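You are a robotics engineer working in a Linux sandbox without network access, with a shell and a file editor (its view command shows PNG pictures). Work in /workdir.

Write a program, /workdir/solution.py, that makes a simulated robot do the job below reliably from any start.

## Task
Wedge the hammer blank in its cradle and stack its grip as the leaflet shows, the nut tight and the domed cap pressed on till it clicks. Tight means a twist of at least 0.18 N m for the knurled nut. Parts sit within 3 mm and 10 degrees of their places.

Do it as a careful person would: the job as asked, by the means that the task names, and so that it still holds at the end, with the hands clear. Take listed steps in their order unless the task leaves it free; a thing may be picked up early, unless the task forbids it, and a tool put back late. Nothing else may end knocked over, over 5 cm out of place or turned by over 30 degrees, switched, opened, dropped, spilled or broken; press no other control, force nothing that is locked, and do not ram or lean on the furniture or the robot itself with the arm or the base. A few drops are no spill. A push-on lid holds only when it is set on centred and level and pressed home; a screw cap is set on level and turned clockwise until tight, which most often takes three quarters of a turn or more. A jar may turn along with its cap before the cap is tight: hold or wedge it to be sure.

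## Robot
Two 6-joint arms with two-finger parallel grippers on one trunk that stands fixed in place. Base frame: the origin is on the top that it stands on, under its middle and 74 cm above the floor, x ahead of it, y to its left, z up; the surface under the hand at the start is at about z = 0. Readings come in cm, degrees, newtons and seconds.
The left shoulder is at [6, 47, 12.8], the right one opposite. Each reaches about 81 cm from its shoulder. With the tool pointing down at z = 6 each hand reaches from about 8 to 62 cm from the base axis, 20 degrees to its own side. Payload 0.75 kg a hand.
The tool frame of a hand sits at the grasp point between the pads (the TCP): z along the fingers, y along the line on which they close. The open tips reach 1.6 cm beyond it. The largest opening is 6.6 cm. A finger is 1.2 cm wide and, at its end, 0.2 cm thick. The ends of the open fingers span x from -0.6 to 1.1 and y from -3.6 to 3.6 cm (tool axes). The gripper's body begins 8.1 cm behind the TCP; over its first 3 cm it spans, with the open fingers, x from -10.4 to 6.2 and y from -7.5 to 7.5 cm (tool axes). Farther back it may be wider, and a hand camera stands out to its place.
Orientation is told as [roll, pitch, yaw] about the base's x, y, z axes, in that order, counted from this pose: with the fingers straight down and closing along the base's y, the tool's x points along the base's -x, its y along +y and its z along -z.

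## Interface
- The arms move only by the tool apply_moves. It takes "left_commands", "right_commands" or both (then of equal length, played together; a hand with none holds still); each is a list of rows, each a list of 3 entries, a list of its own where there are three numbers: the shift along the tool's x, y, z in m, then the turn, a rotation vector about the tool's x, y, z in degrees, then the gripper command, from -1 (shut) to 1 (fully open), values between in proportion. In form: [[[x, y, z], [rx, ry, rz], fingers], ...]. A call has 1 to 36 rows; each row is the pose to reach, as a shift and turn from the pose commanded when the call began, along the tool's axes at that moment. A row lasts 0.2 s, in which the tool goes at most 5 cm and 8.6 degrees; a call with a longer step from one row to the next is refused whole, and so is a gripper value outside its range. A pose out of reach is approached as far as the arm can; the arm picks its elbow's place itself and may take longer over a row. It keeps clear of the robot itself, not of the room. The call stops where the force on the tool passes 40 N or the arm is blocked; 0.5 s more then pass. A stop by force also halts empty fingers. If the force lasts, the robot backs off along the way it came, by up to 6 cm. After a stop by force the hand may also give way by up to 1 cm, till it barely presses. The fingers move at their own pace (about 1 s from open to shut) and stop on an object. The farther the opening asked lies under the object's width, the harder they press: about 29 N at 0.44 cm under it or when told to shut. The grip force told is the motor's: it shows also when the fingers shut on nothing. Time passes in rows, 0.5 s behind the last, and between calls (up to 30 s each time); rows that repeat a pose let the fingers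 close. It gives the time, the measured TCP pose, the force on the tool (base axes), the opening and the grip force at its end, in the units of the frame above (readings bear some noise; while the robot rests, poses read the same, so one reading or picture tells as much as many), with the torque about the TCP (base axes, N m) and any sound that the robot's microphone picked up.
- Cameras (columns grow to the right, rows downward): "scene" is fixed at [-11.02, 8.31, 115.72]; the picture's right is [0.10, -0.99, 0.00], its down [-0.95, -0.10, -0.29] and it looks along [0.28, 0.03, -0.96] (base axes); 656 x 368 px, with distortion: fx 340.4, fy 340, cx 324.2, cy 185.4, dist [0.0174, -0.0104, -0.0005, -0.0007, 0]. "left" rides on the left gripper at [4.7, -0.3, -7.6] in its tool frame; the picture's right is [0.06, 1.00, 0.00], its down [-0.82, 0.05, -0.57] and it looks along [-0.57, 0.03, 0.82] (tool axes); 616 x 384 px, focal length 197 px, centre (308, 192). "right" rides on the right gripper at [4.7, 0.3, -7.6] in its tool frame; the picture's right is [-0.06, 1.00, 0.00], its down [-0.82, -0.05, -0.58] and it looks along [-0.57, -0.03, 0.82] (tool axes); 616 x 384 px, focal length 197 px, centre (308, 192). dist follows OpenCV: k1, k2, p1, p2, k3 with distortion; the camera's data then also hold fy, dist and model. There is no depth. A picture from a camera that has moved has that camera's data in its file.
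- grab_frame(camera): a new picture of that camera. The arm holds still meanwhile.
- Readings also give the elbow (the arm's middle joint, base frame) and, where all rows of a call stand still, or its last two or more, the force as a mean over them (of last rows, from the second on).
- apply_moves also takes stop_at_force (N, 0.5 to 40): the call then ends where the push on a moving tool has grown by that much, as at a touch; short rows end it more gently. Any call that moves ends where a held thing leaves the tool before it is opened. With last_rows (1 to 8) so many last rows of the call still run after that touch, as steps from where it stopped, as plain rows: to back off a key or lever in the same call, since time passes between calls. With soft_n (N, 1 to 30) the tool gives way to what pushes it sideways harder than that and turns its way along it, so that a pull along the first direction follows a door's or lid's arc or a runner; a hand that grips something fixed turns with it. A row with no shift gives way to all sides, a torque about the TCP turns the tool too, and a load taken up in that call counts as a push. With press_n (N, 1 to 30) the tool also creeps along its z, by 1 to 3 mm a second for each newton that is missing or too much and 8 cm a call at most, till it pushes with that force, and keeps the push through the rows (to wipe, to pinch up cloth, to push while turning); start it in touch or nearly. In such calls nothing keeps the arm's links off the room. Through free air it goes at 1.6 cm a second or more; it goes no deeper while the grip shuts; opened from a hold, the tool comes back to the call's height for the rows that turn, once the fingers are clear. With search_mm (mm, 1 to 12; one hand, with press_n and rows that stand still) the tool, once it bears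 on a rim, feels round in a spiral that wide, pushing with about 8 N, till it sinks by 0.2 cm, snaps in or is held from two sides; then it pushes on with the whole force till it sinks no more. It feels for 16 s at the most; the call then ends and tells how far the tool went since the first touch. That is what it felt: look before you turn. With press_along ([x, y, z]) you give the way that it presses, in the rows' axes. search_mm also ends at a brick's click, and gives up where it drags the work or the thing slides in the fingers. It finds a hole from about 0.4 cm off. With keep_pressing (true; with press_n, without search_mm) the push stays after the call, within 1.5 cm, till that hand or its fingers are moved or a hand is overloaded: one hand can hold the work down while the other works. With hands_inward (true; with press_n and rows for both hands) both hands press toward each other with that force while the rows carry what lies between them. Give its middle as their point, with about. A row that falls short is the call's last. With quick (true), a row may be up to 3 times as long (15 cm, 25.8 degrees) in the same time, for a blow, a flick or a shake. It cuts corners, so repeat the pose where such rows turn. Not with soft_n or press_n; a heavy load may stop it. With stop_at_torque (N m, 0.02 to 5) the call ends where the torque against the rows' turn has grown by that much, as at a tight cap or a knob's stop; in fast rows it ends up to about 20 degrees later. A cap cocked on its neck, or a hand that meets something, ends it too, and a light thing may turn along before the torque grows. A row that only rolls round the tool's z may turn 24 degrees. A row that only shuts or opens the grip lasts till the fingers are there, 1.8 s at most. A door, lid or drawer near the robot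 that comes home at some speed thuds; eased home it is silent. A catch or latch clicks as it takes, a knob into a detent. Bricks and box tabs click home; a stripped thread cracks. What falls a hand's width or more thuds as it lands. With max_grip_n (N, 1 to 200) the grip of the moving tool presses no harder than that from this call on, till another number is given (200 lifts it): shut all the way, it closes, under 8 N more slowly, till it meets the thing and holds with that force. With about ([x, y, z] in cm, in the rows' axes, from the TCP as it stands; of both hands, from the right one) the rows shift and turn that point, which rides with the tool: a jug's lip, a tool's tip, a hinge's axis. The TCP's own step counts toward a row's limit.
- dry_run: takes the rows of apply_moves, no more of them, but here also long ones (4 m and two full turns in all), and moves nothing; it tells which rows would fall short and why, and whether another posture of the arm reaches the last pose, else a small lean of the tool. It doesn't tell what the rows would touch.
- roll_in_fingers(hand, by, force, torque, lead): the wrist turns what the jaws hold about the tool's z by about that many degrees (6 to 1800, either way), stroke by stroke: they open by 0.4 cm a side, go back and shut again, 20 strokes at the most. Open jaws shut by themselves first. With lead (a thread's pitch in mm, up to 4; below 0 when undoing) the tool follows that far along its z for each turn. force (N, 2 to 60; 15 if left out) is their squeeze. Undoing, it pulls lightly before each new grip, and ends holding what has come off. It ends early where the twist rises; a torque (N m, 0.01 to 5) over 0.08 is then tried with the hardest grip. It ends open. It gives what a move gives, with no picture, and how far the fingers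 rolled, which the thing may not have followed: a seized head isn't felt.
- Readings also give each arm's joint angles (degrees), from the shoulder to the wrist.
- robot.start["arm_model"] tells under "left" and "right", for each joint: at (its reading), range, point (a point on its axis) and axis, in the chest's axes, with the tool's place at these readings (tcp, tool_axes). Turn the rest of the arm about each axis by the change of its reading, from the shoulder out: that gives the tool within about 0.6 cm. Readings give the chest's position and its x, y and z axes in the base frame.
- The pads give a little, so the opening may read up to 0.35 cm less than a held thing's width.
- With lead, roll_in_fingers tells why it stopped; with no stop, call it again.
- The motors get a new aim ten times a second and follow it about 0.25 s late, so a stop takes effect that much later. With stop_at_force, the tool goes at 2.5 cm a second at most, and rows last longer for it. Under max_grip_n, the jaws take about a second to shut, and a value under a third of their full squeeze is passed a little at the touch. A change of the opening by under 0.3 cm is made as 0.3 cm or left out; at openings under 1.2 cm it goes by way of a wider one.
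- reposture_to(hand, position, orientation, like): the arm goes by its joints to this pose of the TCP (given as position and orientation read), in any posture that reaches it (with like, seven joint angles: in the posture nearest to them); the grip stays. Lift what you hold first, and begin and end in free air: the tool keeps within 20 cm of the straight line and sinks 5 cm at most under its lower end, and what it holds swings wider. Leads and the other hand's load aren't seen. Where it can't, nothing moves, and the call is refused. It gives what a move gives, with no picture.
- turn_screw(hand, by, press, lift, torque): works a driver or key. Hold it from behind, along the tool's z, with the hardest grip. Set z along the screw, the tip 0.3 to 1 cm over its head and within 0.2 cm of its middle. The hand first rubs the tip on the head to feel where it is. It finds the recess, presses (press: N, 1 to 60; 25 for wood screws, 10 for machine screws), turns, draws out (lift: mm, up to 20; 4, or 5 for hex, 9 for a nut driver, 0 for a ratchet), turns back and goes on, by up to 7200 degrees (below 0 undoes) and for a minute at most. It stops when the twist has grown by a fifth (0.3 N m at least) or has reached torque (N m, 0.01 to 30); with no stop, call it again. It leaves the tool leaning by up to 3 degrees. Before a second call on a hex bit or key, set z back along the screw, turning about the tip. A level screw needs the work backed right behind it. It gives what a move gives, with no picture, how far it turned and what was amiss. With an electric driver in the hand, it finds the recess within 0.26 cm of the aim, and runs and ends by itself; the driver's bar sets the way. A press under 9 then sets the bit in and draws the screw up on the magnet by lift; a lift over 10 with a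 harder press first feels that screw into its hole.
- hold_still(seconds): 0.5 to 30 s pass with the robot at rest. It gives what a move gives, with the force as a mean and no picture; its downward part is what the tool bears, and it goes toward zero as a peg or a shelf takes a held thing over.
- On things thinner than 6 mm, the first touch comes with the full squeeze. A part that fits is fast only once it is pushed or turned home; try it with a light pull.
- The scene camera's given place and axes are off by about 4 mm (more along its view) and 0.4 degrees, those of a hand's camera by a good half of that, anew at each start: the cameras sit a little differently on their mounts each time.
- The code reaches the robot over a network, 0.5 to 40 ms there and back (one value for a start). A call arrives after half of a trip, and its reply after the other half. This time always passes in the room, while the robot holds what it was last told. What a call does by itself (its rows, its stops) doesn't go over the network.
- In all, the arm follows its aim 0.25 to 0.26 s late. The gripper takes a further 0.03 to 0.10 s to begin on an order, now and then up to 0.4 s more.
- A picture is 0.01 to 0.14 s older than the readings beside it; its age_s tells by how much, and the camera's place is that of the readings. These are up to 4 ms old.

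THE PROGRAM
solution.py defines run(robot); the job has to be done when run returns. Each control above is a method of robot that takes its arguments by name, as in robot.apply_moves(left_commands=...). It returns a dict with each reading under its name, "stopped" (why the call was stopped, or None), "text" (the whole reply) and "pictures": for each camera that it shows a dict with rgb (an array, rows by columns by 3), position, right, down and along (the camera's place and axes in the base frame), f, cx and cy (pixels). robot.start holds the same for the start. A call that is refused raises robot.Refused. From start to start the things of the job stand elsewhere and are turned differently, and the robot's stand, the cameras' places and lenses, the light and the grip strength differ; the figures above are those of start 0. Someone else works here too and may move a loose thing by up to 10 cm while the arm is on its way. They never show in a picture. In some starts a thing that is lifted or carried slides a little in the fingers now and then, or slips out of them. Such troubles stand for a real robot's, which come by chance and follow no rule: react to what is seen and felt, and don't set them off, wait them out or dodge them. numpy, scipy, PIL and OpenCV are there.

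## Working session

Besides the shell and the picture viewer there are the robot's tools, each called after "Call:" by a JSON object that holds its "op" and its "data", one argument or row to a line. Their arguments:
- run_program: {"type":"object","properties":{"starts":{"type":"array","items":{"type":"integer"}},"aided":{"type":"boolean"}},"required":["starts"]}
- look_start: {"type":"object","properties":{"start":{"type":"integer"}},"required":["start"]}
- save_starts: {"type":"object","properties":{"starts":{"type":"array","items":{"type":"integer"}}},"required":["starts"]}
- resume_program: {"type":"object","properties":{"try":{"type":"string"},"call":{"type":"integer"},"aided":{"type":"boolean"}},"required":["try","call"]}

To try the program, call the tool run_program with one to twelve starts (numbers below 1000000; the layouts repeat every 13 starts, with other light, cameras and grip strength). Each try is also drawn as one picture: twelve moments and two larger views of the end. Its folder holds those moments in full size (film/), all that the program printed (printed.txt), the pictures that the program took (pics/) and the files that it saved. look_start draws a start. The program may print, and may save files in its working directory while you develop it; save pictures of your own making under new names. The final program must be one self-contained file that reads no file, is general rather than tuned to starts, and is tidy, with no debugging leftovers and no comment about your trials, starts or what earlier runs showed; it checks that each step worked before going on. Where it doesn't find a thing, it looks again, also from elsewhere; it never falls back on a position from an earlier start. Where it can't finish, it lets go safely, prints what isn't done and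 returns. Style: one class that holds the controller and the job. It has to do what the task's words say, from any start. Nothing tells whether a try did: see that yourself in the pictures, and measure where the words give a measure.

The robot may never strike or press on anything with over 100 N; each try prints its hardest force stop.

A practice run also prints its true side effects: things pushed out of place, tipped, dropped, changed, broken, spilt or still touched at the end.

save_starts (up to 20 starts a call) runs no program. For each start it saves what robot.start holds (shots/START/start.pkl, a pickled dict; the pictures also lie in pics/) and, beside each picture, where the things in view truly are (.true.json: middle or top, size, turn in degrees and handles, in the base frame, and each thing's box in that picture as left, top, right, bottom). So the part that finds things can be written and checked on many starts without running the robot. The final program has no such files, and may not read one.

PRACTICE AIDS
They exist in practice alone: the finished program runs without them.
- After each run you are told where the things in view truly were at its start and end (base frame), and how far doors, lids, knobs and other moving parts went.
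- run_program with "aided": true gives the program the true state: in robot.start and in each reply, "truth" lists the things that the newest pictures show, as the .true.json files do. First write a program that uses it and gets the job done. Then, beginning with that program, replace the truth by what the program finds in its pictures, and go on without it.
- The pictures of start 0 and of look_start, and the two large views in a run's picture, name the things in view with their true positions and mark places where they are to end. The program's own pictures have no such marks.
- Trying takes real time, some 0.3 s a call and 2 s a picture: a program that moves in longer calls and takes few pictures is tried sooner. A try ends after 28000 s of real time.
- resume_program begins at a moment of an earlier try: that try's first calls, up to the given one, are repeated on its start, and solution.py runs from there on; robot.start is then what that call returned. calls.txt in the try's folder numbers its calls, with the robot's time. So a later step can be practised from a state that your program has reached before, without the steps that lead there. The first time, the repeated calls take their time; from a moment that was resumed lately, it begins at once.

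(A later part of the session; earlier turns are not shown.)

```bash
cd /workdir && cat dev/src/e_motion.py dev/src/f_plan.py
```

```text
    # ------------------------------------------------------------ clearance

    def arm_balls(self, hand, postures):
        """The tool poses, and balls that cover the arm's links."""
        T, (crank, elbow, wrist) = forward(hand, postures + self.errors[hand][:6])
        links = [a + (b - a) * share for a, b, shares in ((SHOULDER[hand], crank, (0.4, 0.6, 0.8, 1)),
                                                          (elbow, wrist, np.linspace(0, 1, 7))) for share in shares]
        return self.base_error(hand, self.errors[hand]) @ T, np.stack(links, 1)

    def room(self, hand, postures, opening, load=None, ignore=()):
        """The spare clearance of arm, hand and load at each posture, up to 3 cm; below zero where it must not go."""
        postures = np.atleast_2d(postures)
        T, balls = self.arm_balls(hand, postures)
        finger = FINGER.cloud + [0, opening / 2, 0]
        carried = np.zeros((0, 3)) if load is None else apply(load.pose, SHAPES[load.kind].cloud)
        hand_points = np.r_[BODY.cloud, finger, finger * [1, -1, 1], carried]
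        points = np.concatenate([balls, apply(T, hand_points)], 1)
        pad = np.repeat([4.5, 0.5, 0, 0], [balls.shape[1], len(BODY.cloud), 2 * len(finger), len(carried)])
        spare = np.minimum(points[..., 2] + 0.1 - pad, 3)

        far = balls.shape[1]
        x, y, z = np.moveaxis(points, 2, 0)
        post = np.min([np.maximum(np.hypot(x, y) - 5.3, z - 6.3), np.maximum(np.hypot(x, y) - 3.4, z - 10.8),
                       np.hypot(x + 0.5 + np.clip(z - 10, 0, 40) * 0.32, y) - 2.4], axis=0)
        from_base = np.hypot(x[:, far:] - SHOULDER[hand][0], y[:, far:] - SHOULDER[hand][1])
        own = np.minimum(np.maximum(from_base - 10.8, z[:, far:] - 2.5),
                         np.maximum(from_base - np.where(abs(hand_points[:, 1]) > 4, 9.3, 7), z[:, far:] - 18))
        own = np.minimum(own, np.linalg.norm(points[:, far:, None] - balls[:, None, :2], axis=3).min(2) - 4)
        spare = np.minimum(spare, np.min([post, 59.5 - abs(y), np.maximum(43 - x, np.minimum(z - 11, 54 - x))], axis=0) - pad)
        spare[:, far:] = np.minimum(spare[:, far:], own - pad[far:])
        spare = spare.min(1)

        other = HANDS[hand == "left"]
        U, others = self.arm_balls(other, self.joints(other)[None])
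        others = np.r_[others[0], apply(U[0], [(0, 0, -2), (0, 0, -14), (-6, 0, -10), (0, 4, -8), (0, -4, -8)])]
        spare = np.minimum(spare, (np.linalg.norm(points[:, ::3, None] - others, axis=3).min(2) - pad[::3]).min(1) - 8)

        for thing in self.things:
            if thing.holder is not None or thing is load or any(thing is skipped for skipped in ignore):
                continue
            model, to_thing = SHAPES[thing.kind], inverse(thing.pose)
            margin = 1.0 if thing.kind in CARDS else 0.05 if thing.built else 0.2
            inside = apply(to_thing, points)
            near = (abs(inside - model.middle) - model.size / 2).max(2) - pad < 3 + margin
            if near.any():
                gap = np.full(near.shape, 9.0)
                gap[near] = depth_in(model.solids, inside[near])
                spare = np.minimum(spare, (gap - pad).min(1) - margin)
                if thing.kind == "blank":
                    tang = (apply(thing.pose, model.cloud) - T[:, None, :3, 3]) @ T[:, :3, :3]
                    spare = np.minimum(spare, depth_in(BODY.solids, tang).min(1) - 0.5)
                    tang[..., 1] = abs(tang[..., 1]) - opening / 2
                    spare = np.minimum(spare, depth_in(FINGER.solids, tang).min(1) - margin)
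        return np.where(((postures < LOWEST) | (postures > HIGHEST)).any(1), -5, spare)

    def held(self, hand):
        return next((thing for thing in self.things if thing.holder == hand), None)

    def stages(self, hand, start, end, stride):
        """Postures from one to another, so close that no part of the hand goes farther than the stride between two."""
        T = forward(hand, np.linspace(start, end, 9))[0]
        way = np.linalg.norm(np.diff(apply(T, [(0, 0, 5), (-8, 0, -9), (0, 7, -9), (0, -7, -9)]), axis=0), axis=2).max() * 8
        return np.linspace(start, end, int(way / stride) + 2)

    def route(self, hand, goal):
        """Postures to pass on a clear way to the goal, or None. Only near its ends may the way be tight."""
        start, load = self.joints(hand), self.held(hand)
        opening = max(self.opening(hand), self.jaws[hand])
        tight = self.room(hand, np.array([start, goal]), opening, load)

        def clear(a, b):
            way = self.stages(hand, a, b, 1.5)
            places = forward(hand, np.r_[[start, goal], way])[0][:, :3, 3]
            needed = np.min([tight[k] + 0.2 * np.linalg.norm(places[2:] - places[k], axis=1) for k in (0, 1)], axis=0)
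            return (self.room(hand, way, opening, load) >= np.minimum(needed - 0.15, 1.5)).all()

        def ways_off(posture):
            T = self.tool(hand, posture)
            home = (SHOULDER[hand] - T[:3, 3]) * [1, 1, 0]
            home /= np.linalg.norm(home)
            shifts = [np.array([0, 0, up]) + back for back in (0, -6 * T[:3, 2], 7 * home, 14 * home) for up in (0, 4, 9, 15, 21)]
            options = [posture] + [self.posture(hand, shifted(T, shift)) for shift in shifts[1:]]
            return [option for option, spare in zip(options, self.room(hand, np.array(options), opening, load))
                    if option is posture or spare > 1]

        if clear(start, goal):
            return [goal]
        nodes = [start, goal] + ways_off(start)[1:] + ways_off(goal)[1:] + [self.posture(hand, HOME[hand])]
        for _ in range(3):
            way = shortest_way(np.array(nodes) * [50, 45, 35, 15, 20, 8], lambda i, k: clear(nodes[i], nodes[k]))
            if way:
                return [nodes[k] for k in way[1:]]
            extra = np.array(nodes)[self.random.integers(len(nodes), size=60)] + self.random.normal(0, 12 * DEG, (60, 6))
            nodes += list(extra[self.room(hand, extra, opening, load) > 1.5][:12])
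        return None

    # ------------------------------------------------------------ moving

    def setup_motion(self):
        self.jaws = {hand: OPEN for hand in HANDS}
        self.command, self.lead = {}, {}
        self.awkward = []
        for hand in HANDS:
            self.guess_command(hand)

    def guess_command(self, hand, direction=0):
        """Work out the pose that the arm aims at from where it rests, when that is not known from its rows."""
        self.command[hand] = forward(hand, self.joints(hand) + SAG + direction * PLAY)[0]
        self.lead[hand] = np.array([SAG - PLAY, SAG + PLAY])

    def send(self, hand, aims, **options):
        """Play commanded poses as rows; True unless something stopped them."""
        for first in range(0, len(aims), 36):
            steps = [offset(self.command[hand], T) for T in aims[first:first + 36]]
            rows = [[(step[:3] / 100).tolist(), (step[3:] / DEG).tolist(), 2 * self.jaws[hand] / OPEN - 1] for step in steps]
            self.reply = self.robot.apply_moves(**{hand + "_commands": rows}, **options)
            self.command[hand] = aims[first:first + 36][-1]
            if self.reply["stopped"]:
                self.command[hand] = self.read_pose(hand)
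                self.lead[hand] = np.array([SAG - PLAY, SAG + PLAY])
                return False
        return True

    def drive(self, hand, postures, free=True, **options):
        """Lead the arm through postures, aiming ahead of each joint by as much as friction holds it back.

        In free air, what a joint misses at the end teaches how far to aim ahead next time.
        """
        start, lead = self.joints(hand), self.lead[hand]
        centre, half = lead.mean(0), (lead[1] - lead[0]) / 2
        direction, mark, aims = np.zeros(6), start, []
        for posture in postures:
            moves = abs(posture - mark) > 0.012 * DEG
            direction, mark = np.where(moves, np.sign(posture - mark), direction), np.where(moves, posture, mark)
            aims.append(posture + centre + direction * half)
        aims += [aims[-1], postures[-1] + centre]
        if not self.send(hand, list(forward(hand, np.array(aims))[0]), **options):
            return False
        if free:
            missed = (postures[-1] - self.joints(hand)) * abs(direction)
            if abs(postures[-1] - start).max() > 3 * DEG:
                lead += missed
            else:
                stuck = abs(self.joints(hand) - start) < 0.3 * abs(postures[-1] - start)
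                lead += (np.array([[-1], [1]]) == direction) * (missed + stuck * direction * 0.15 * PLAY)
            half = np.clip((lead[1] - lead[0]) / 2, 0.4 * PLAY, 2 * PLAY)
            self.lead[hand] = lead.mean(0) + np.array([-half, half])
        return True

    def travel(self, hand, T):
        """Bring the tool to a pose by a clear way."""
        goal = self.posture(hand, T)
        way = self.route(hand, goal)
        if way is None:
            raise Setback(f"the {hand} arm has no clear way")
        load, postures = self.held(hand), []
        pace = 0.6 if load is not None and load.kind == "blank" else 1
        for start, end in zip([self.joints(hand)] + way, way):
            fine = forward(hand, np.linspace(start, end, 9))[0]
            steps = np.array([offset(A, B) for A, B in zip(fine, fine[1:])])
            rows = 8 / pace * max(np.linalg.norm(steps[:, :3], axis=1).max() / 3.3, np.linalg.norm(steps[:, 3:], axis=1).max() / (6 * DEG))
            postures += list(start + np.outer(eased(rows), end - start))
        if not self.drive(hand, postures):
            raise Setback(f"the {hand} arm was stopped on its way ({self.reply['stopped']})")
        if np.linalg.norm(self.tool(hand)[:3, 3] - T[:3, 3]) > 2.5:
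            self.guess_command(hand)
            raise Setback(f"the {hand} arm fell short of its aim")

    def slide(self, hand, *poses, stride=1.0, free=True, **options):
        """Bring the tool through poses along straight lines, by at most the stride in a row."""
        postures = []
        for start, end in zip((self.tool(hand),) + poses, poses):
            step = offset(start, end)
            rows = max(np.linalg.norm(step[:3]) / stride, np.linalg.norm(step[3:]) / (4 * DEG))
            postures += [self.posture(hand, between(start, end, share)) for share in eased(rows)]
        return self.drive(hand, postures, free, **options)

    def settle(self, hand, T, tolerance, point=(0, 0, 1), tries=8):
        """Correct the tool's pose in free air till a point that rides with it is within a tolerance ahead, sideways and up."""
        along = about_z(heading(T))
        for attempt in range(tries + 1):
            now = self.tool(hand)
            miss = (apply(T, point) - apply(now, point)) @ along
            self.note("settle", miss, np.linalg.norm(offset(now, T)[3:]) / DEG, (self.posture(hand, T) - self.joints(hand)) / DEG)
            if (abs(miss) < tolerance).all() and np.linalg.norm(offset(now, T)[3:]) < 0.8 * DEG:
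                return True
            if attempt < tries:
                self.slide(hand, T)
        return False

    def roll(self, hand, angle, stride=22, **options):
        """Turn the wrist's last joint to an angle, by at most the stride in a row (degrees)."""
        turn = angle - self.joints(hand)[5] / DEG
        shares = [*eased(abs(turn) / stride), 1, 1]
        return self.send(hand, [self.command[hand] @ pose(yaw=turn * DEG * share) for share in shares], **options)

    def set_jaws(self, hand, opening):
        self.jaws[hand] = min(opening, OPEN)
        self.send(hand, [self.command[hand]] * 2)

    # ------------------------------------------------------------ choosing hand and grasp

    def berths(self, thing):
        """Poses in which the thing's trip may end, and how far above them it has to come down from."""
        cradle, blank = self.the("cradle"), self.the("blank")
        if thing.kind == "blank":
            base, rise = cradle.pose @ pose((0, 0, FLOOR_Z)), 3.5
        elif thing.kind == "wedge":
            base, rise = cradle.pose @ pose((0, NOTCH_Y, FLOOR_Z)), 3.5
        else:
            height = max(self.seat_height(), DROP_Z)
            base, rise = blank.pose @ pose((0, 0, height)), STUD_Z + 1.5 - height
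        return same_poses(thing.kind, base), rise

    def seat_height(self):
        """The height of the stack's top on the blank."""
        return SHOULDER_Z + sum(SHAPES[thing.kind].size[2] for thing in self.things if thing.built and thing.kind in GRIP + ("nut",))

    def strain(self, hand, T, rise, opening, ignore=()):
        """How awkward it is to come down to a tool pose and leave again; infinite where it cannot be done."""
        postures = np.array([self.posture(hand, raised(T, height)) for height in np.linspace(0, rise, 4)])
        slack = np.minimum(postures - LOWEST, HIGHEST - postures).min(0)
        if slack.min() < 0 or abs(np.diff(postures, axis=0)).max() > 30 * DEG:
            return np.inf
        if any(hand == banned and abs(posture - postures[0]).max() < 8 * DEG for banned, posture in self.awkward):
            return np.inf
        spare = self.room(hand, postures, opening, ignore=ignore)
        if spare.min() < 0 or spare[-1] < 0.4:
            return np.inf
        return (np.clip(1 - slack / (20 * DEG), 0, 1) ** 2).sum() + np.clip(1 - spare.min() / 0.3, 0, 1) * 0.3 + (3 - spare[-1]) * 0.15

    def ways_to_take(self, thing, T):
        """Hands and grasps that can take the thing from a pose, with their strain."""
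        ways = []
        for hand, turned, grasp in product(HANDS, same_poses(thing.kind, T), grasps(thing.kind, T, True)):
            strain = self.strain(hand, turned @ grasp.pose, grasp.rise, grasp.opening, [thing])
            if np.isfinite(strain):
                ways.append(SimpleNamespace(hand=hand, grasp=grasp, start=turned, strain=strain + grasp.strain))
        return sorted(ways, key=lambda way: way.strain)

    def ways_to_fit(self, thing):
        """Hands and grasps that can bring the thing to its berth, with their strain."""
        ways, (berths, rise) = [], self.berths(thing)
        for hand, berth in product(HANDS, berths):
            for grasp in grasps(thing.kind, berth):
                strain = self.strain(hand, berth @ grasp.pose, rise, grasp.width + RELEASE, [thing])
                if np.isfinite(strain):
                    ways.append(SimpleNamespace(hand=hand, grasp=grasp, berth=berth, strain=strain + grasp.strain))
        return sorted(ways, key=lambda way: way.strain)

    def free_spots(self, thing):
        """Places on the bench where the thing can be set down with room for the fingers, nearest the cradle first."""
        spots = np.array(list(product(np.arange(4, 29, 3.0), np.arange(-33, 34, 3.0), [0.5])))
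        room = np.hypot(spots[:, 0], spots[:, 1]) - 8
        for other in self.things:
            if other is not thing and other.holder is None:
                room = np.minimum(room, depth_in(SHAPES[other.kind].solids, apply(inverse(other.pose), spots)))
        spots = spots[room > SHAPES[thing.kind].size[0] / 2 + 2.5]
        return spots[np.argsort(np.linalg.norm(spots - self.the("cradle").pose[:3, 3], axis=1))] * [1, 1, 0]

    def plan_trip(self, thing):
        """The next trip of a thing: to its berth if one grasp suits both ends, else to a spot from which one does."""
        fits, trips = self.ways_to_fit(thing), []
        for way in fits[:60]:
            for turned in same_poses(thing.kind, thing.pose):
                if (turned @ way.grasp.pose)[2, 2] < -0.3:
                    strain = self.strain(way.hand, turned @ way.grasp.pose, way.grasp.rise, way.grasp.opening, [thing])
                    turn = np.linalg.norm(offset(turned, way.berth)[3:])
                    trips.append(SimpleNamespace(hand=way.hand, grasp=way.grasp, start=turned, end=way.berth, last=True,
                                                 strain=way.strain + strain + 0.1 * turn))
        best = min(trips, key=lambda trip: trip.strain, default=None)
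        if best is not None and best.strain < 3:
            return best
        trips = [best] if best is not None and np.isfinite(best.strain) else []
        takes, spots = self.ways_to_take(thing, thing.pose), self.free_spots(thing)
        for way, spot, turn in product(fits[:4], spots[::2][:40], (0, -30, 30)):
            rest = pose(spot, yaw=heading(way.berth) + turn * DEG)
            second = way.strain + self.strain(way.hand, rest @ way.grasp.pose, way.grasp.rise, way.grasp.opening, [thing])
            if second > min([trip.strain - 1.2 for trip in trips] + [99]):
                continue
            for take, end in product(takes[:8], same_poses(thing.kind, rest)[::6 if thing.kind in ROUND else 1]):
                if (end @ take.grasp.pose)[2, 2] < -0.3:
                    first = take.strain + self.strain(take.hand, end @ take.grasp.pose, 4, take.grasp.width + RELEASE, [thing])
                    trips.append(SimpleNamespace(hand=take.hand, grasp=take.grasp, start=take.start, end=end, last=False,
                                                 strain=1.2 + second + 0.3 * first))
        best = min(trips, key=lambda trip: trip.strain, default=None)
        if best is None or not np.isfinite(best.strain):
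            raise Setback(f"no grasp brings the {thing.kind} to its place")
        return best
```

```bash
cd /workdir && cat dev/src/g_handle.py dev/src/h_job.py; cat dev/mk.sh dev/build.sh; cat dev/e15.py
```

```text
    # ------------------------------------------------------------ taking and setting down

    def check(self, hand, *wanted):
        """Take a picture and correct the filter by what it shows near by; True if the wanted things are as expected."""
        view = self.look(hand)
        found = all([self.observe(view, thing) for thing in wanted])
        eye = self.camera(view)[:3, 3]
        for thing in self.things:
            if (thing.kind == "cradle" or thing.holder is None and not thing.built and np.linalg.norm(thing.pose[:3, 3] - eye) < 25) \
                    and not any(thing is other for other in wanted):
                self.observe(view, thing, 0.6)
        return found

    def take(self, thing, trip):
        hand, grasp = trip.hand, trip.grasp
        self.make_way(hand)
        self.put(thing, trip.start, lying(0.3, 5))
        self.jaws[hand] = grasp.opening
        self.travel(hand, raised(thing.pose @ grasp.pose, grasp.rise))
        for height in (1.4, 0):
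            if not self.check(hand, thing):
                raise Setback(f"the {thing.kind} is not where it was")
            self.slide(hand, raised(thing.pose @ grasp.pose, height))
            self.settle(hand, raised(thing.pose @ grasp.pose, height), (0.15, 0.15, 0.3 if height else 0.06), tries=2)
        self.set_jaws(hand, 0)
        if abs(self.opening(hand) - grasp.width + 0.1) > 0.35:
            raise Setback(f"the fingers did not close on the {thing.kind}")
        inside = inverse(self.tool(hand)) @ thing.pose
        pinched = apply(inside @ grasp.pose, (0, 0, 1.1))
        self.put(thing, shifted(inside, (0, -pinched[1], 0)), doubt(0.2, 0.1, 0.15, 2, 3, 3), hand)
        self.slide(hand, raised(self.tool(hand), grasp.rise if thing.kind != "blank" else 4))
        if not self.check(hand, thing):
            raise Setback(f"the {thing.kind} is not in the fingers")

    def make_way(self, hand):
        """Send the other arm home."""
        other = HANDS[hand == "left"]
        if np.linalg.norm(self.tool(other)[:3, 3] - HOME[other][:3, 3]) > 3:
            self.travel(other, HOME[other])

    def carrying(self, thing, T):
        """The tool pose that gives a held thing a pose."""
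        return T @ inverse(thing.pose)

    def let_go(self, thing, T, spread):
        hand = thing.holder
        self.put(thing, T, spread)
        self.set_jaws(hand, self.opening(hand) + 0.15 + RELEASE)

    def set_down(self, thing, T):
        hand = thing.holder
        self.travel(hand, self.carrying(thing, raised(T, 3)))
        self.check(hand, thing)
        self.slide(hand, self.carrying(thing, raised(T, 0.5)))
        self.slide(hand, self.carrying(thing, raised(T, -0.05)), stride=0.3, free=False)
        self.let_go(thing, pose((*self.where(thing)[:2, 3], 0), yaw=heading(self.where(thing))), lying(0.3, 4))
        self.slide(hand, raised(self.tool(hand), 3.5))

    # ------------------------------------------------------------ the steps

    def check_pair(self, thing, base):
        """Look how a held thing and its counterpart stand to each other."""
        self.loosen(base, doubt(0.04, 0.04, 0.02, 0.1, 0.1, 0.3) if base.kind == "blank" else lying(0.05, 0.1))
        self.loosen(thing, doubt(0.1, 0.03, 0.1, 0.5, 1.5, 1))
        if not self.check(thing.holder, thing, base):
            raise Setback(f"the {thing.kind} or the {base.kind} is not as expected")

    def enter(self, thing, base, mouth, slack, rub):
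        """Lower a held thing past the mouth of its counterpart, rubbing it round lightly where it bears on the rim."""
        hand = thing.holder

        def tool_at(*place):
            return self.carrying(thing, base.pose @ mouth @ pose(place))

        def reached():
            return offset(base.pose @ mouth, self.where(thing))[:3]

        for _ in range(8):
            self.slide(hand, tool_at(0, 0, 0.4))
            self.check_pair(thing, base)
            self.settle(hand, tool_at(0, 0, 0.3), (*slack, 0.2), thing.pose[:3, 3], tries=3)
            self.note("ready", reached())
            self.slide(hand, tool_at(0, 0, -0.55), stride=0.3, free=False)
            x, y, z = reached()
            self.note("down", reached())
            if z > -0.3:
                shares = np.linspace(0, 1, 22)
                angles = np.arctan2(-y, -x) + 4 * np.pi * shares
                circle = np.c_[np.cos(angles), np.sin(angles)] * rub * np.minimum(1, 4 * np.minimum(shares + 0.1, 1 - shares))[:, None]
                self.drive(hand, [self.posture(hand, tool_at(a - 0.7 * x, b, -0.5 - 0.15 * share))
                                  for (a, b), share in zip(circle, shares)], False)
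                self.note("rubbed", reached())
            if reached()[2] < -0.3:
                return
        raise Setback(f"the {thing.kind} does not go onto the {base.kind}")

    def lower(self, thing, T):
        """Lower a held thing toward a pose, and tell how far above it it stays."""
        self.slide(thing.holder, self.carrying(thing, T), stride=0.7, free=False)
        return self.where(thing)[2, 3] - T[2, 3]

    def fit_blank(self, blank, berth):
        """One corner of the head dips into the pocket and slides against its walls; then the blank is set upright."""
        hand, cradle = blank.holder, self.the("cradle")
        turn = pose(yaw=heading(inverse(cradle.pose) @ berth))
        end = np.sign(turn[0, 0])
        corner = np.array([4.25 * end, -1.3, 0])

        def tool_at(x, y, z, roll, pitch):
            lean = nudge(doubt(x * end, y, RIM_Z + z, roll, pitch * end, 0))
            return self.carrying(blank, cradle.pose @ pose(corner) @ lean @ pose(-corner) @ turn)

        self.travel(hand, tool_at(-0.25, 0.25, 1.3, 8, 3.5))
        for _ in range(5):
            self.check_pair(blank, cradle)
            self.settle(hand, tool_at(-0.25, 0.25, 0.3, 8, 3.5), 0.15, apply(blank.pose @ inverse(turn), corner), tries=4)
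            self.slide(hand, tool_at(-0.25, 0.25, -0.28, 8, 3.5), tool_at(0.2, -0.2, -0.3, 8, 3.5),
                       tool_at(0.22, -0.25, -0.55, 4, 3), tool_at(0.25, -0.22, -1.2, 1, 2), stride=0.25, free=False)
            self.check_pair(blank, cradle)
            self.note("blank in", offset(cradle.pose @ turn, self.where(blank)) * [1, 1, 1, 57, 57, 57])
            if self.where(blank)[2, 3] < RIM_Z - 0.5:
                break
            self.slide(hand, tool_at(0, 0, 0.3, 1, 1), tool_at(-0.25, 0.25, 1.3, 8, 3.5), stride=0.5)
        else:
            raise Setback("the head does not go into the pocket")
        seat = cradle.pose @ pose((0, 0, FLOOR_Z)) @ turn
        if self.lower(blank, raised(seat, -0.3)) > 1:
            raise Setback("the head sticks in the pocket")
        self.let_go(blank, seat, doubt(0.07, 0.07, 0.02, 0.1, 0.1, 0.4))
        self.slide(hand, raised(self.tool(hand), 6.5), stride=1.5)
        self.confirm(hand, blank)

    def fit_wedge(self, wedge, berth):
        hand, cradle = wedge.holder, self.the("cradle")
        mouth = pose((0, NOTCH_Y, RIM_Z), yaw=heading(inverse(cradle.pose) @ berth))
        self.travel(hand, self.carrying(wedge, raised(cradle.pose @ mouth, 1.5)))
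        self.enter(wedge, cradle, mouth, (0.1, 0.1), (0.25, 0.25))
        seat = raised(cradle.pose @ mouth, FLOOR_Z - RIM_Z)
        if self.lower(wedge, raised(seat, -0.7)) > 1:
            raise Setback("the wedge sticks in its notch")
        self.slide(hand, self.tool(hand), free=False)
        self.let_go(wedge, seat, doubt(0.07, 0.07, 0.05, 1, 1, 1))
        self.slide(hand, self.tool(hand) @ pose((0, 0, -3.5)))
        self.confirm(hand, wedge)

    def over_stud(self, thing, berth, slack, rub):
        """Slip a held thing over the tip of the stud, and tell its seat on the stack."""
        blank = self.the("blank")
        turn = heading(inverse(blank.pose) @ berth)
        mouth = pose((0, 0, STUD_Z), yaw=turn)
        self.travel(thing.holder, self.carrying(thing, blank.pose @ mouth @ pose((1.8, 0, 1.5))))
        self.check_pair(thing, blank)
        self.enter(thing, blank, mouth, slack, rub)
        return blank.pose @ pose((0, 0, self.seat_height()), yaw=turn)

    def fit_ring(self, ring, berth):
        hand = ring.holder
        seat = self.over_stud(ring, berth, (0.2, 0.08), (0.1, 0.42))
        left = self.lower(ring, raised(seat, max(0.15, DROP_Z - self.seat_height())))
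        self.note("lowered", left)
        if left > 0.5:
            raise Setback(f"the {ring.kind} sticks on the tang")
        self.let_go(ring, seat, doubt(0.07, 0.05, 0.1, 1, 1, 3))
        self.slide(hand, raised(self.tool(hand), STUD_Z + FLOOR_Z + 1.8 - self.tool(hand)[2, 3]), stride=2)
        self.confirm(hand, ring)

    def fit_nut(self, nut, berth):
        hand = nut.holder
        seat = self.over_stud(nut, berth, (0.08, 0.08), (0.28, 0.38))
        if self.lower(nut, raised(seat, THREAD - 0.35)) > 0.9:
            raise Setback("the nut sticks on the stud")
        self.roll(hand, min(self.joints(hand)[5] / DEG + 120, STROKE), stop_at_torque=0.12)
        self.let_go(nut, raised(seat, THREAD), doubt(0.04, 0.04, 0.1, 0.5, 0.5, 1))
        self.tighten(hand, nut)
        self.slide(hand, raised(self.tool(hand), 3.5))
        self.confirm(hand, nut)

    def grip_nut(self, hand, nut, angle):
        """Turn the open hand back to an angle and take the nut about its axis."""
        blank = self.the("blank")
        self.roll(hand, angle)
        self.loosen(blank, doubt(0.04, 0.04, 0.02, 0.1, 0.1, 0.3))
        self.loosen(nut, doubt(0.04, 0.04, 0.1, 0.1, 0.1, 1))
        if not self.check(hand, nut):
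            raise Setback("the nut is not on the stud")
        height = max((inverse(blank.pose) @ nut.pose)[2, 3] - self.seat_height(), 0)
        self.settle(hand, aim((*nut.pose[:2, 3], FLOOR_Z + self.seat_height() + height + 1.72), heading(self.tool(hand)) / DEG + 180),
                    (0.1, 0.12, 0.12), tries=3)
        self.set_jaws(hand, 0)
        if abs(self.opening(hand) - 2.55) > 0.25:
            raise Setback("the fingers did not close on the nut")
        return height

    def tighten(self, hand, nut):
        """Run the nut down in long strokes; then tighten it in short ones, so that it cannot roll out of the pads."""
        friction = []
        for _ in range(14):
            height = self.grip_nut(hand, nut, -STROKE)
            free = self.roll(hand, STROKE, stop_at_torque=0.1)
            self.note("stroke", height, free, self.reply[hand + "_moment"][2], self.joints(hand)[5] / DEG, self.true("nut"))
            if free:
                friction.append(self.reply[hand + "_moment"][2])
                nut.pose = raised(nut.pose, -PITCH * STROKE / 180)
            self.set_jaws(hand, 3.5)
            if not free and height < 0.3:
                break
        else:
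            raise Setback("the nut does not run down")
        twists = []
        for _ in range(8):
            self.grip_nut(hand, nut, 0)
            self.roll(hand, 20, 5)
            twists.append(self.reply[hand + "_moment"][2] - np.median(friction))
            self.set_jaws(hand, 3.5)
            self.look(hand)
            self.note("twist", twists[-1], self.true("nut"), self.extra())
            if twists[-1] > 0.3:
                break

    def confirm(self, hand, thing):
        self.note("confirm", thing.kind, self.check(hand, thing), self.true(thing.kind))
        thing.built = True

    def bring(self, kind):
        thing = next(thing for thing in self.things if thing.kind == kind and not thing.built)
        while True:
            trip = self.plan_trip(thing)
            self.note("trip", kind, trip.hand, trip.last, trip.strain)
            self.take(thing, trip)
            if trip.last:
                break
            self.set_down(thing, trip.end)
        getattr(self, "fit_ring" if kind in GRIP else "fit_" + kind)(thing, trip.end)

    def note(self, *what):
        pass
# usage: sh dev/mk.sh experiment.py [checkpoint.pkl]
cd /workdir; sh dev/build.sh
( cat dev/main.py; python -c "
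import sys,zlib,base64
print('\nCHECKPOINT=%r'%(base64.b64encode(zlib.compress(open(sys.argv[1],'rb').read())).decode() if len(sys.argv)>1 else None))" $2; cat dev/devbase.py $1 dev/harness.py ) > solution.py
python -c "import solution" && echo built
cd /workdir; cat dev/src/*.py > dev/main.py
class Dev(DevBase):
    def main(s):
        blank,cap=s.the('blank'),s.the('cap')
        if not s.the('nut').built: s.bring('nut'); s.checkpoint('cap')
        while True:
            trip=s.plan_trip(cap); s.note('trip',trip.hand,trip.last,trip.strain); s.take(cap,trip)
            if trip.last: break
            s.set_down(cap,trip.end)
        hand=trip.hand; s.checkpoint('capheld')
        s.note('in hand',cap.pose[:3,3])
        def rep(tag):
            e=s.extra(); k=[k for k in s.reply if not k.startswith(('left','right'))]; s.look(hand); s.note(tag,s.tool(hand)[:3,3],s.reply[hand+'_wrist_force'],s.reply[hand+'_grip_width'],s.true('cap'),s.true('blank')[0][:2],e,k)
        seat=s.over_stud(cap,trip.end,(.07,.07),(.28,.38)); s.checkpoint('capon')
        rep('on')
        for h in (.3,0,-.4,-.8,-1.2,-1.6,-2):
            left=s.lower(cap,raised(seat,h)); rep('lower %.1f left %.2f'%(h,left))
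            if 'click' in s.reply['text']: break
```

```bash
cd /workdir && cat dev/devbase.py dev/harness.py dev/zoom.py dev/pics.py; ls runs; ls runs/021_start0 | head -30; cat runs/021_start0/notes.txt | cut -c1-260 | tail -80
```

```text
import pickle, base64, zlib, copy
np.set_printoptions(precision=2,suppress=True,linewidth=200)
NAME={'forged hammer blank':'blank','oak wedge':'wedge','brass guard':'guard','horn spacer':'horn','fiber spacer':'fiber','leather washer':'leather','bone ring':'bone','steel pommel':'pommel','knurled nut':'nut','domed cap':'cap','leaflet':'leaflet','grip chart':'chart'}
def truth_pose(t):
    k=NAME[t['name']]; c=np.array(t['centre'],float); y=t['yaw']*DEG
    if k in CARDS: return pose((c[0],c[1],0),yaw=y+np.pi/2)@pose((-9.65,0,0))
    return pose((c[0],c[1],0),yaw=y)
class DevBase(HammerJob):
    base_call=0
    def ncall(s): return len(s.robot.log)-1+s.base_call
    def note(s,*w):
        with open('notes.txt','a') as f: print(s.ncall(),'%.0fs'%s.reply['time'],*[('%.2f'%x if isinstance(x,float) else x) for x in w],file=f)
    def note_fit(s,v,t,f):
        s.note('  fit',t.kind,*(('none',) if f is None else (float(f.match),f.count,'%.0f'%f.surprise,f.moved[:3],f.moved[3:]/DEG)))
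    def state(s):
        return dict(errors=copy.deepcopy(s.errors),things=[(t.kind,t.pose.copy(),t.holder,t.built) for t in s.things],command=dict(s.command),lead=copy.deepcopy(s.lead),mount=s.mount)
    def checkpoint(s,name):
        d={k:v for k,v in s.__dict__.items() if k not in('robot','reply','views')}; d['base_call']=s.ncall()
        pickle.dump(d,open(f'cp_{name}_{s.ncall()}.pkl','wb')); s.note('CHECKPOINT',name)
    def restore(s,blob): s.__dict__.update(pickle.loads(zlib.decompress(base64.b64decode(blob))))
    def __init__(s,robot):
        if CHECKPOINT: s.robot=robot; s.reply=robot.start; s.restore(CHECKPOINT)
        else: super().__init__(robot)
    def truths(s):
        T={}
        for n,kw,o,ex in s.robot.log:
            for t in o.get('truth') or []: T[(t['name'],tuple(np.round(t['centre'])))]=t
        return list(T.values())
    def aided_survey(s):
        for h in ('right','left'):
            T=s.tool(h); up=raised(T,max(0,29-T[2,3]))
            if s.posture(h,up)[2]>LOWEST[2]: s.slide(h,up,stride=2.5)
            s.travel(h,HOME[h]); s.look(h)
        for h in ('right','left'):
            k=SIDE[h]; s.make_way(h); V=[]
            for x,y,z,yaw,t in ((17,14,27,-90,0),(22,14,29,0,0),(14,12,24,-135,0),(8,20,25,-90,-10),(18,27,28,-80,-15)):
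                s.travel(h,aim((x,y*k,z),yaw*k,t)); v=s.look(h); V.append(v)
                if len(V)==1: s.note('cradle',s.find_cradle(v))
                else: s.observe(v,s.the('cradle'))
        for t in s.truths():
            if t['name'] in NAME: s.add_thing(NAME[t['name']],truth_pose(t),lying(.3,3))
        s.note('things',len(s.things))
    def true(s,kind):
        o=next(o for n,kw,o,ex in s.robot.log[::-1] if n=='grab_frame')
        return [(t['centre'],t.get('yaw'),t['size']) for t in o.get('truth') or [] if NAME.get(t['name'])==kind]
    def extra(s):
        return [l for l in s.reply['text'].split('\n') if not l.startswith(('left_','right_','chest','time','truth','left joints','right joints'))]


# ---- development harness (not part of the final program) ----
import pickle as _pk, traceback as _tb, time as _tm
class _Rec:
    def __init__(s, robot):
        s._r = robot; s.start = robot.start; s.Refused = robot.Refused; s.log = [('start', {}, s._pack(robot.start), {})]; s.job = None
    def _pack(s, o):
        d = dict(o)
        d['pictures'] = {c: dict(p, rgb=cv2.imencode('.png', p['rgb'])[1]) for c, p in o.get('pictures', {}).items()}
        return d
    def __getattr__(s, name):
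        def call(**kw):
            extra = s.job.state() if s.job is not None and hasattr(s.job, 'state') else {}
            try:
                o = getattr(s._r, name)(**kw)
            except s.Refused as e:
                s.log.append((name, kw, {'refused': str(e)}, extra)); print('REFUSED', name, e); raise
            s.log.append((name, kw, s._pack(o), extra))
            return o
        return call
def run(robot):
    rec = _Rec(robot); t = _tm.time()
    try:
        rec.job = Dev(rec); rec.job.main()
    except Exception:
        print(_tb.format_exc())
    finally:
        print('calls', len(rec.log) - 1, 'real', round(_tm.time() - t), 'cpu', round(_tm.process_time()))
        _pk.dump(rec.log, open('log.pkl', 'wb'))
# usage: zoom.py run kind cols size calls... : crops around a thing (first of the kind that is held, else last built, else first) with its edges
import sys,os;sys.path.insert(0,'/workdir/dev')
from viz import *
def views(run,calls,base=0):
    L=load(run); want=[]
    for a in calls:
        if '-' in a: p,q=map(int,a.split('-')); want+=[i for i in range(p,q+1) if 0<i-base<len(L) and L[i-base][0]=='grab_frame']
        else: want.append(int(a))
    for c in want:
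        i=c-base; n,kw,o,ex=L[i]; h=kw['camera']; rd=next(L[k][2] for k in range(i,-1,-1) if 'left_position' in L[k][2])
        ex=L[min(i+1,len(L)-1)][3]
        j=HammerJob.__new__(HammerJob); j.reply=rd; j.errors=ex['errors']; j.mount=ex['mount']; j.covariance=np.zeros((36,36)); j.last_look={h:np.zeros(6)}
        j.random=np.random.default_rng(0)
        j.things=[SimpleNamespace(kind=k,pose=T,holder=hd,built=b) for k,T,hd,b in ex['things']]
        class R:
            @staticmethod
            def grab_frame(camera): return unpack(o)
        j.robot=R; yield c,j,HammerJob.look(j,h)
def crop(j,v,centre,radius,size,things,gamma=.8):
    p=apply(inverse(j.camera(v)),centre); u=project(v.lens,p); r=max(radius*v.lens[0]/max(p[2],1),12); sc=size/2/r
    M=np.array([[-sc,0,size/2+sc*u[0]],[0,-sc,size/2+sc*u[1]]]); im=cv2.warpAffine(v.rgb[:,:,::-1],M,(size,size),flags=cv2.INTER_CUBIC).astype(float)
    lo,hi=np.percentile(im[im>0],(.5,99.5)) if (im>0).any() else (0,255); im=(255*np.clip((im-lo)/(hi-lo+1),0,1)**gamma).astype(np.uint8)
    for t in things:
        if t.holder not in (None,v.hand): continue
        seen=j.seen_pose(v,t); P,_=j.visible_edges(v,t,seen)
        for w in project(v.lens,apply(seen,P))@M[:,:2].T+M[:,2]: cv2.circle(im,(int(round(w[0])),int(round(w[1]))),1,(0,255,255) if t.holder is None else (255,0,255),-1)
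    return im
if __name__=='__main__':
    run,kind,cols,size=sys.argv[1],sys.argv[2],int(sys.argv[3]),int(sys.argv[4]); out=[]
    for c,j,v in views(run,sys.argv[5:],int(os.environ.get('BASE',0))):
        k=kind.split(':')
        t=sorted([t for t in j.things if t.kind==k[0] or k[0]=='held' and t.holder==v.hand],key=lambda t:(t.holder is None,not t.built))
        if not t: continue
        t=t[0]; m=SHAPES[t.kind]
        im=crop(j,v,apply(j.where(t),m.middle if len(k)<2 else (0,0,float(k[1]))),m.radius*1.1 if len(k)<3 else float(k[2]),size,[] if os.environ.get('RAW') else j.things)
        cv2.putText(im,str(c),(3,16),0,.6,(0,255,0),2); out.append(im)
    mont(out,'/workdir/tmp/a.png',cols,1)
# usage: pics.py run cols scale crop(x0,x1,y0,y1|all) calls...   overlays the job's belief right after the picture
import sys;sys.path.insert(0,'/workdir/dev')
from viz import *
run,cols,sc,crop=sys.argv[1],int(sys.argv[2]),float(sys.argv[3]),sys.argv[4]
L=load(run); out=[]
import os,re
base=int(os.environ.get('BASE',0))
want=[]
for a in sys.argv[5:]:
    if '-' in a: p,q=map(int,a.split('-')); want+=[i for i in range(p,q+1) if i-base<len(L) and L[i-base][0]=='grab_frame']
    else: want.append(int(a))
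for c in want:
    i=c-base; n,kw,o,ex=L[i]; h=kw['camera']; rd=next(L[k][2] for k in range(i,-1,-1) if 'left_position' in L[k][2])
    ex=L[min(i+1,len(L)-1)][3]
    j=HammerJob.__new__(HammerJob); j.reply=rd; j.errors=ex['errors']; j.mount=ex['mount']; j.covariance=np.zeros((36,36)); j.last_look={h:np.zeros(6)}
    j.things=[SimpleNamespace(kind=k,pose=T,holder=hd,built=b) for k,T,hd,b in ex['things']] if not os.environ.get('RAW') else []
    class R:
        @staticmethod
        def grab_frame(camera): return unpack(o)
    j.robot=R; im=overlay(j,HammerJob.look(j,h),sc)
    if crop!='all': x0,x1,y0,y1=[int(float(v)*sc) for v in crop.split(',')]; im=im[y0:y1,x0:x1].copy()
    cv2.putText(im,str(c),(3,16),0,.6,(0,255,0),2); out.append(im)
mont(out,'/workdir/tmp/a.png',cols,1)
002_start0
003_start0
004_start0
006_start0
006_start10
006_start4
006_start6
006_start8
006_start9
007_start0
008_start0
009_start0
010_start0
011_start0
012_start0
013_start0
014_start0
015_start0
016_start0
017_start0
018_start0
019_start0
020_start0
021_start0
calls.txt
cp_cap_542.pkl
cp_capheld_567.pkl
cp_capon_575.pkl
film
film.png
log.pkl
notes.txt
pics
printed.txt
solution.py
491 860s stroke 0 False -0.22 -61.37 [([18.0, 8.0, 17.9], 175.0, [2.7, 2.7, 1.2])]
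494 864s   fit nut 0.77 83 1 [0.03 0.03 0.07] [-0.    0.11 -0.06]
494 864s   fit cradle 0.78 174 1 [-0.03 -0.02  0.  ] [-0.    0.01 -0.06]
494 864s settle [-0.02  0.03 -0.03] 0.18 [ 0.02  0.15 -0.15 -0.1   0.15  0.02]
498 868s twist 0.12 [([18.0, 8.0, 17.9], 73.0, [2.7, 2.7, 1.2])] []
500 870s   fit nut 0.68 110 1 [ 0.03 -0.05 -0.06] [ 0.04 -0.14  0.2 ]
500 870s   fit cradle 0.85 173 0 [-0.02  0.    0.01] [ 0.02  0.02 -0.05]
500 870s settle [-0.04  0.03 -0.02] 0.12 [-0.05  0.17 -0.2   0.03  0.14 -0.05]
504 874s twist 0.10 [([18.0, 8.0, 17.9], 54.0, [2.7, 2.7, 1.2])] []
506 876s   fit nut 0.67 110 3 [-0.12 -0.05  0.18] [ 0.05 -0.08 -0.23]
506 876s   fit cradle 0.86 166 1 [ 0.05  0.01 -0.02] [ 0.02 -0.06 -0.03]
506 876s settle [0.01 0.05 0.01] 0.08 [-0.04 -0.05  0.05 -0.07 -0.03 -0.03]
510 880s twist 0.14 [([18.0, 8.0, 17.9], 47.0, [2.7, 2.7, 1.2])] []
512 882s   fit nut 0.69 109 2 [ 0.09  0.05 -0.06] [ 0.03 -0.11 -0.14]
512 882s   fit cradle 0.84 173 1 [-0.04 -0.01  0.  ] [ 0.01  0.01 -0.05]
512 882s settle [-0.07  0.05 -0.  ] 0.17 [ 0.02  0.13 -0.17 -0.17  0.02  0.03]
516 886s twist 0.13 [([18.0, 8.0, 17.9], 46.0, [2.7, 2.7, 1.2])] []
518 888s   fit nut 0.76 83 0 [-0.    0.01 -0.07] [-0.12  0.06 -0.14]
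518 888s   fit cradle 0.80 174 0 [-0.03  0.   -0.01] [ 0.    0.01 -0.02]
518 888s settle [-0.09 -0.01 -0.03] 0.12 [-0.01  0.1  -0.07  0.05 -0.13 -0.02]
522 892s twist 0.16 [([18.0, 8.0, 17.9], 46.0, [2.7, 2.7, 1.2])] []
524 894s   fit nut 0.70 104 0 [ 0.03  0.01 -0.04] [-0.01 -0.1   0.25]
524 894s   fit cradle 0.82 169 0 [-0.   -0.01  0.  ] [ 0.01  0.   -0.05]
524 894s settle [-0.04  0.07  0.02] 0.17 [-0.08  0.18 -0.29 -0.03  0.27 -0.08]
528 898s twist 0.14 [([18.0, 8.0, 17.9], 45.0, [2.7, 2.7, 1.2])] []
530 900s   fit nut 0.80 84 0 [ 0.02  0.01 -0.01] [-0.05  0.05 -0.19]
530 900s   fit cradle 0.81 168 0 [ 0.01  0.01 -0.01] [ 0.02 -0.03 -0.04]
530 900s settle [-0.08  0.09 -0.02] 0.17 [-0.04  0.21 -0.24 -0.15  0.11 -0.03]
534 904s twist 0.16 [([18.0, 8.0, 17.9], 45.0, [2.7, 2.7, 1.2])] []
536 905s   fit nut 0.70 102 0 [ 0.02  0.01 -0.04] [ 0.04 -0.03 -0.04]
536 905s   fit cradle 0.83 173 0 [-0.01 -0.02 -0.01] [ 0.   -0.01 -0.02]
536 905s settle [-0.09  0.05 -0.04] 0.05 [-0.05  0.17 -0.16 -0.05 -0.03 -0.04]
540 910s twist 0.14 [([18.0, 8.0, 17.9], 44.0, [2.7, 2.7, 1.2])] []
542 912s   fit nut 0.73 60 3 [-0.09 -0.05  0.11] [-0.03 -0.11 -0.01]
542 912s   fit cradle 0.87 140 1 [ 0.03  0.03 -0.02] [ 0.02 -0.03 -0.06]
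542 912s confirm nut True [([18.0, 8.0, 17.9], 44.0, [2.7, 2.7, 1.2])]
542 912s CHECKPOINT cap
542 912s trip right False 1.64
546 934s   fit cap 0.97 32 1 [-0.2   0.03 -0.03] [ 0.   -0.04 -0.86]
546 934s   fit cradle 0.65 30 0 [0.02 0.   0.02] [-0.01  0.06  0.  ]
547 936s settle [0.14 0.06 0.03] 0.17 [-0.16  0.06 -0.17  0.01 -0.05 -0.21]
548 936s   fit cap 0.96 36 1 [-0.01 -0.03  0.04] [ 0.02 -0.05  1.06]
548 936s   fit cradle none
549 938s settle [-0.13 -0.12  0.04] 0.29 [ 0.1  -0.21  0.18 -0.06  0.24 -0.04]
552 942s   fit cap 0.86 32 1 [-0.06 -0.03  0.17] [-0.2  -2.63  0.3 ]
552 942s   fit cradle 0.75 49 3 [0.1  0.   0.07] [-0.18  0.12 -0.04]
555 951s   fit cap 0.53 32 2 [-0.14  0.02  0.28] [0.23 0.05 0.97]
555 951s   fit cradle 0.83 221 8 [-0.1  -0.14 -0.06] [ 0.05 -0.08  0.04]
559 958s trip right True 0.79
561 970s   fit cap 0.80 38 1 [-0.07 -0.12 -0.07] [-0.04 -0.02 -1.75]
561 970s   fit cradle 0.82 90 2 [-0.01  0.07  0.01] [0.05 0.04 0.02]
562 972s settle [-0.01  0.02 -0.02] 0.27 [-0.02  0.17 -0.27 -0.16  0.35  0.21]
563 972s   fit cap 0.81 45 1 [ 0.08  0.01 -0.09] [-0.03 -0.02 -1.32]
563 972s   fit cradle 0.84 28 1 [ 0.01 -0.01 -0.02] [0.04 0.04 0.07]
564 974s settle [-0.01  0.   -0.03] 0.55 [ 0.19 -0.06  0.14 -0.43 -0.39  0.09]
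567 977s   fit cap 0.93 36 1 [ 0.01 -0.03 -0.01] [ 0.02 -3.12 -0.02]
567 977s   fit cradle 0.84 55 1 [-0.01  0.02 -0.01] [0.04 0.02 0.07]
567 977s CHECKPOINT capheld
567 977s in hand [ 0.27 -0.04  1.9 ]
569 981s   fit cap 0.88 37 0 [-0.05 -0.    0.07] [-0.04 -0.92 -0.21]
569 981s   fit blank 0.67 44 10 [-0.06  0.16  0.07] [ 0.22 -0.48 -3.47]
569 981s   fit cradle 0.81 63 2 [-0.09 -0.03  0.06] [-0.01  0.08 -0.01]
571 983s   fit cap 0.87 37 1 [-0.11  0.01  0.14] [ 0.14 -0.88 -0.22]
571 983s   fit blank 0.55 67 6 [-0.06 -0.04  0.06] [-0.1   0.05  0.92]
571 983s   fit cradle 0.83 123 1 [ 0.03 -0.01  0.05] [-0.01 -0.03 -0.1 ]
571 983s settle [-0.16 -0.18  0.48] 1.40 [ 0.33  0.43 -1.74 -0.19  1.14 -0.85]
572 984s settle [ 0.1  -0.09 -0.39] 0.82 [-0.07  0.23  0.27  0.19  0.29  0.08]
573 986s settle [ 0.02 -0.08  0.3 ] 0.21 [ 0.11  0.25 -1.08 -0.14  0.88  0.1 ]
574 987s settle [-0.03 -0.05 -0.13] 0.34 [ 0.05  0.17 -0.08  0.04  0.14 -0.21]
574 987s ready [-0.03 -0.05  0.43]
575 989s down [ 0.16  0.05 -0.45]
575 989s CHECKPOINT capon
576 989s on [17.91  8.07 21.15] [2.6, 9.1, 3.3] 1.48 [([17.9, 8.4, 20.0], 59.0, [1.6, 1.6, 1.6])] ([18.3, 8.9, 10.7], -90.0) [] ['stopped', 'text', 'time', 'chest position', 'chest axes', 'truth', 'pictures']
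578 990s lower 0.3 left 0.17 [18.04  8.08 20.92] [1.0, 2.6, 1.3] 1.48 [([18.0, 8.4, 19.8], 59.0, [1.6, 1.6, 1.6])] ([18.3, 8.9, 10.6], -90.0) [] ['stopped', 'text', 'time', 'chest position', 'chest axes', 'truth', 'pictures']
580 992s lower 0.0 left 0.45 [18.03  8.08 20.9 ] [-0.9, -0.8, 0.3] 1.48 [([18.0, 8.4, 19.8], 59.0, [1.6, 1.6, 1.6])] ([18.3, 8.9, 10.6], -90.0) [] ['stopped', 'text', 'time', 'chest position', 'chest axes', 'truth', 'pictures']
582 993s lower -0.4 left 0.83 [17.99  8.03 20.88] [-2.9, -8.8, -0.1] 1.48 [([17.9, 8.4, 19.8], 59.0, [1.6, 1.6, 1.6])] ([18.2, 8.8, 10.6], -90.0) [] ['stopped', 'text', 'time', 'chest position', 'chest axes', 'truth', 'pictures']
584 995s lower -0.8 left 1.09 [17.94  7.99 20.74] [-0.8, -5.4, 2.2] 1.48 [([17.9, 8.4, 19.7], 60.0, [1.6, 1.6, 1.6])] ([18.2, 8.7, 10.5], -90.0) [] ['stopped', 'text', 'time', 'chest position', 'chest axes', 'truth', 'pictures']
586 997s lower -1.2 left 1.43 [17.88  8.04 20.67] [1.3, 3.8, 10.4] 1.48 [([17.8, 8.4, 19.6], 60.0, [1.6, 1.6, 1.6])] ([18.1, 8.7, 10.5], -90.0) [] ['stopped', 'text', 'time', 'chest position', 'chest axes', 'truth', 'pictures']
588 999s lower -1.6 left 1.81 [17.85  8.02 20.66] [-1.6, -4.2, 7.3] 1.48 [([17.8, 8.4, 19.6], 60.0, [1.6, 1.6, 1.6])] ([18.1, 8.7, 10.5], -90.0) [] ['stopped', 'text', 'time', 'chest position', 'chest axes', 'truth', 'pictures']
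590 1002s lower -2.0 left 2.20 [17.79  8.04 20.64] [-3.1, -12.2, 7.6] 1.48 [([17.8, 8.4, 19.6], 61.0, [1.6, 1.6, 1.6])] ([18.1, 8.7, 10.5], -90.0) [] ['stopped', 'text', 'time', 'chest position', 'chest axes', 'truth', 'pictures']
```

```bash
cd /workdir && sed -n '1,5p' runs/021_start0/calls.txt; sed -n '488,580p' runs/021_start0/calls.txt | cut -c1-200
```

```text
1 2.2 s apply_moves
2 4.7 s apply_moves
3 4.8 s grab_frame
4 6.5 s apply_moves
5 8.5 s apply_moves
488 855.7 s apply_moves
489 855.7 s grab_frame
490 857.1 s apply_moves
491 860.5 s apply_moves
492 861.7 s apply_moves
493 863.6 s apply_moves
494 863.7 s grab_frame
495 864.9 s apply_moves
496 867.2 s apply_moves
497 868.4 s apply_moves
498 868.4 s grab_frame
499 869.8 s apply_moves
500 869.8 s grab_frame
501 871.0 s apply_moves
502 873.2 s apply_moves
503 874.3 s apply_moves
504 874.4 s grab_frame
505 875.7 s apply_moves
506 875.8 s grab_frame
507 877.0 s apply_moves
508 879.1 s apply_moves
509 880.2 s apply_moves
510 880.3 s grab_frame
511 881.6 s apply_moves
512 881.7 s grab_frame
513 882.9 s apply_moves
514 885.0 s apply_moves
515 886.2 s apply_moves
516 886.2 s grab_frame
517 887.6 s apply_moves
518 887.6 s grab_frame
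519 888.8 s apply_moves
520 891.0 s apply_moves
521 892.1 s apply_moves
522 892.1 s grab_frame
523 893.5 s apply_moves
524 893.5 s grab_frame
525 894.7 s apply_moves
526 896.9 s apply_moves
527 898.0 s apply_moves
528 898.1 s grab_frame
529 899.5 s apply_moves
530 899.5 s grab_frame
531 900.7 s apply_moves
532 902.8 s apply_moves
533 904.0 s apply_moves
534 904.0 s grab_frame
535 905.4 s apply_moves
536 905.4 s grab_frame
537 906.8 s apply_moves
538 909.0 s apply_moves
539 910.1 s apply_moves
540 910.1 s grab_frame
541 912.3 s apply_moves
542 912.4 s grab_frame
543 925.5 s apply_moves
544 933.4 s apply_moves
545 934.4 s apply_moves
546 934.4 s grab_frame
547 936.4 s apply_moves
548 936.4 s grab_frame
549 938.0 s apply_moves
550 939.4 s apply_moves
551 941.5 s apply_moves
552 941.6 s grab_frame
553 949.4 s apply_moves
554 951.3 s apply_moves
555 951.4 s grab_frame
556 953.4 s apply_moves
557 955.1 s apply_moves
558 956.3 s apply_moves
559 958.4 s apply_moves
560 970.3 s apply_moves
561 970.3 s grab_frame
562 972.3 s apply_moves
563 972.3 s grab_frame
564 973.9 s apply_moves
565 975.1 s apply_moves
566 977.2 s apply_moves
567 977.3 s grab_frame
568 981.1 s apply_moves
569 981.1 s grab_frame
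570 983.1 s apply_moves
571 983.1 s grab_frame
572 984.5 s apply_moves
573 985.7 s apply_moves
574 986.9 s apply_moves
575 989.0 s apply_moves
576 989.0 s grab_frame
577 990.4 s apply_moves
578 990.5 s grab_frame
579 991.8 s apply_moves
580 991.9 s grab_frame
```

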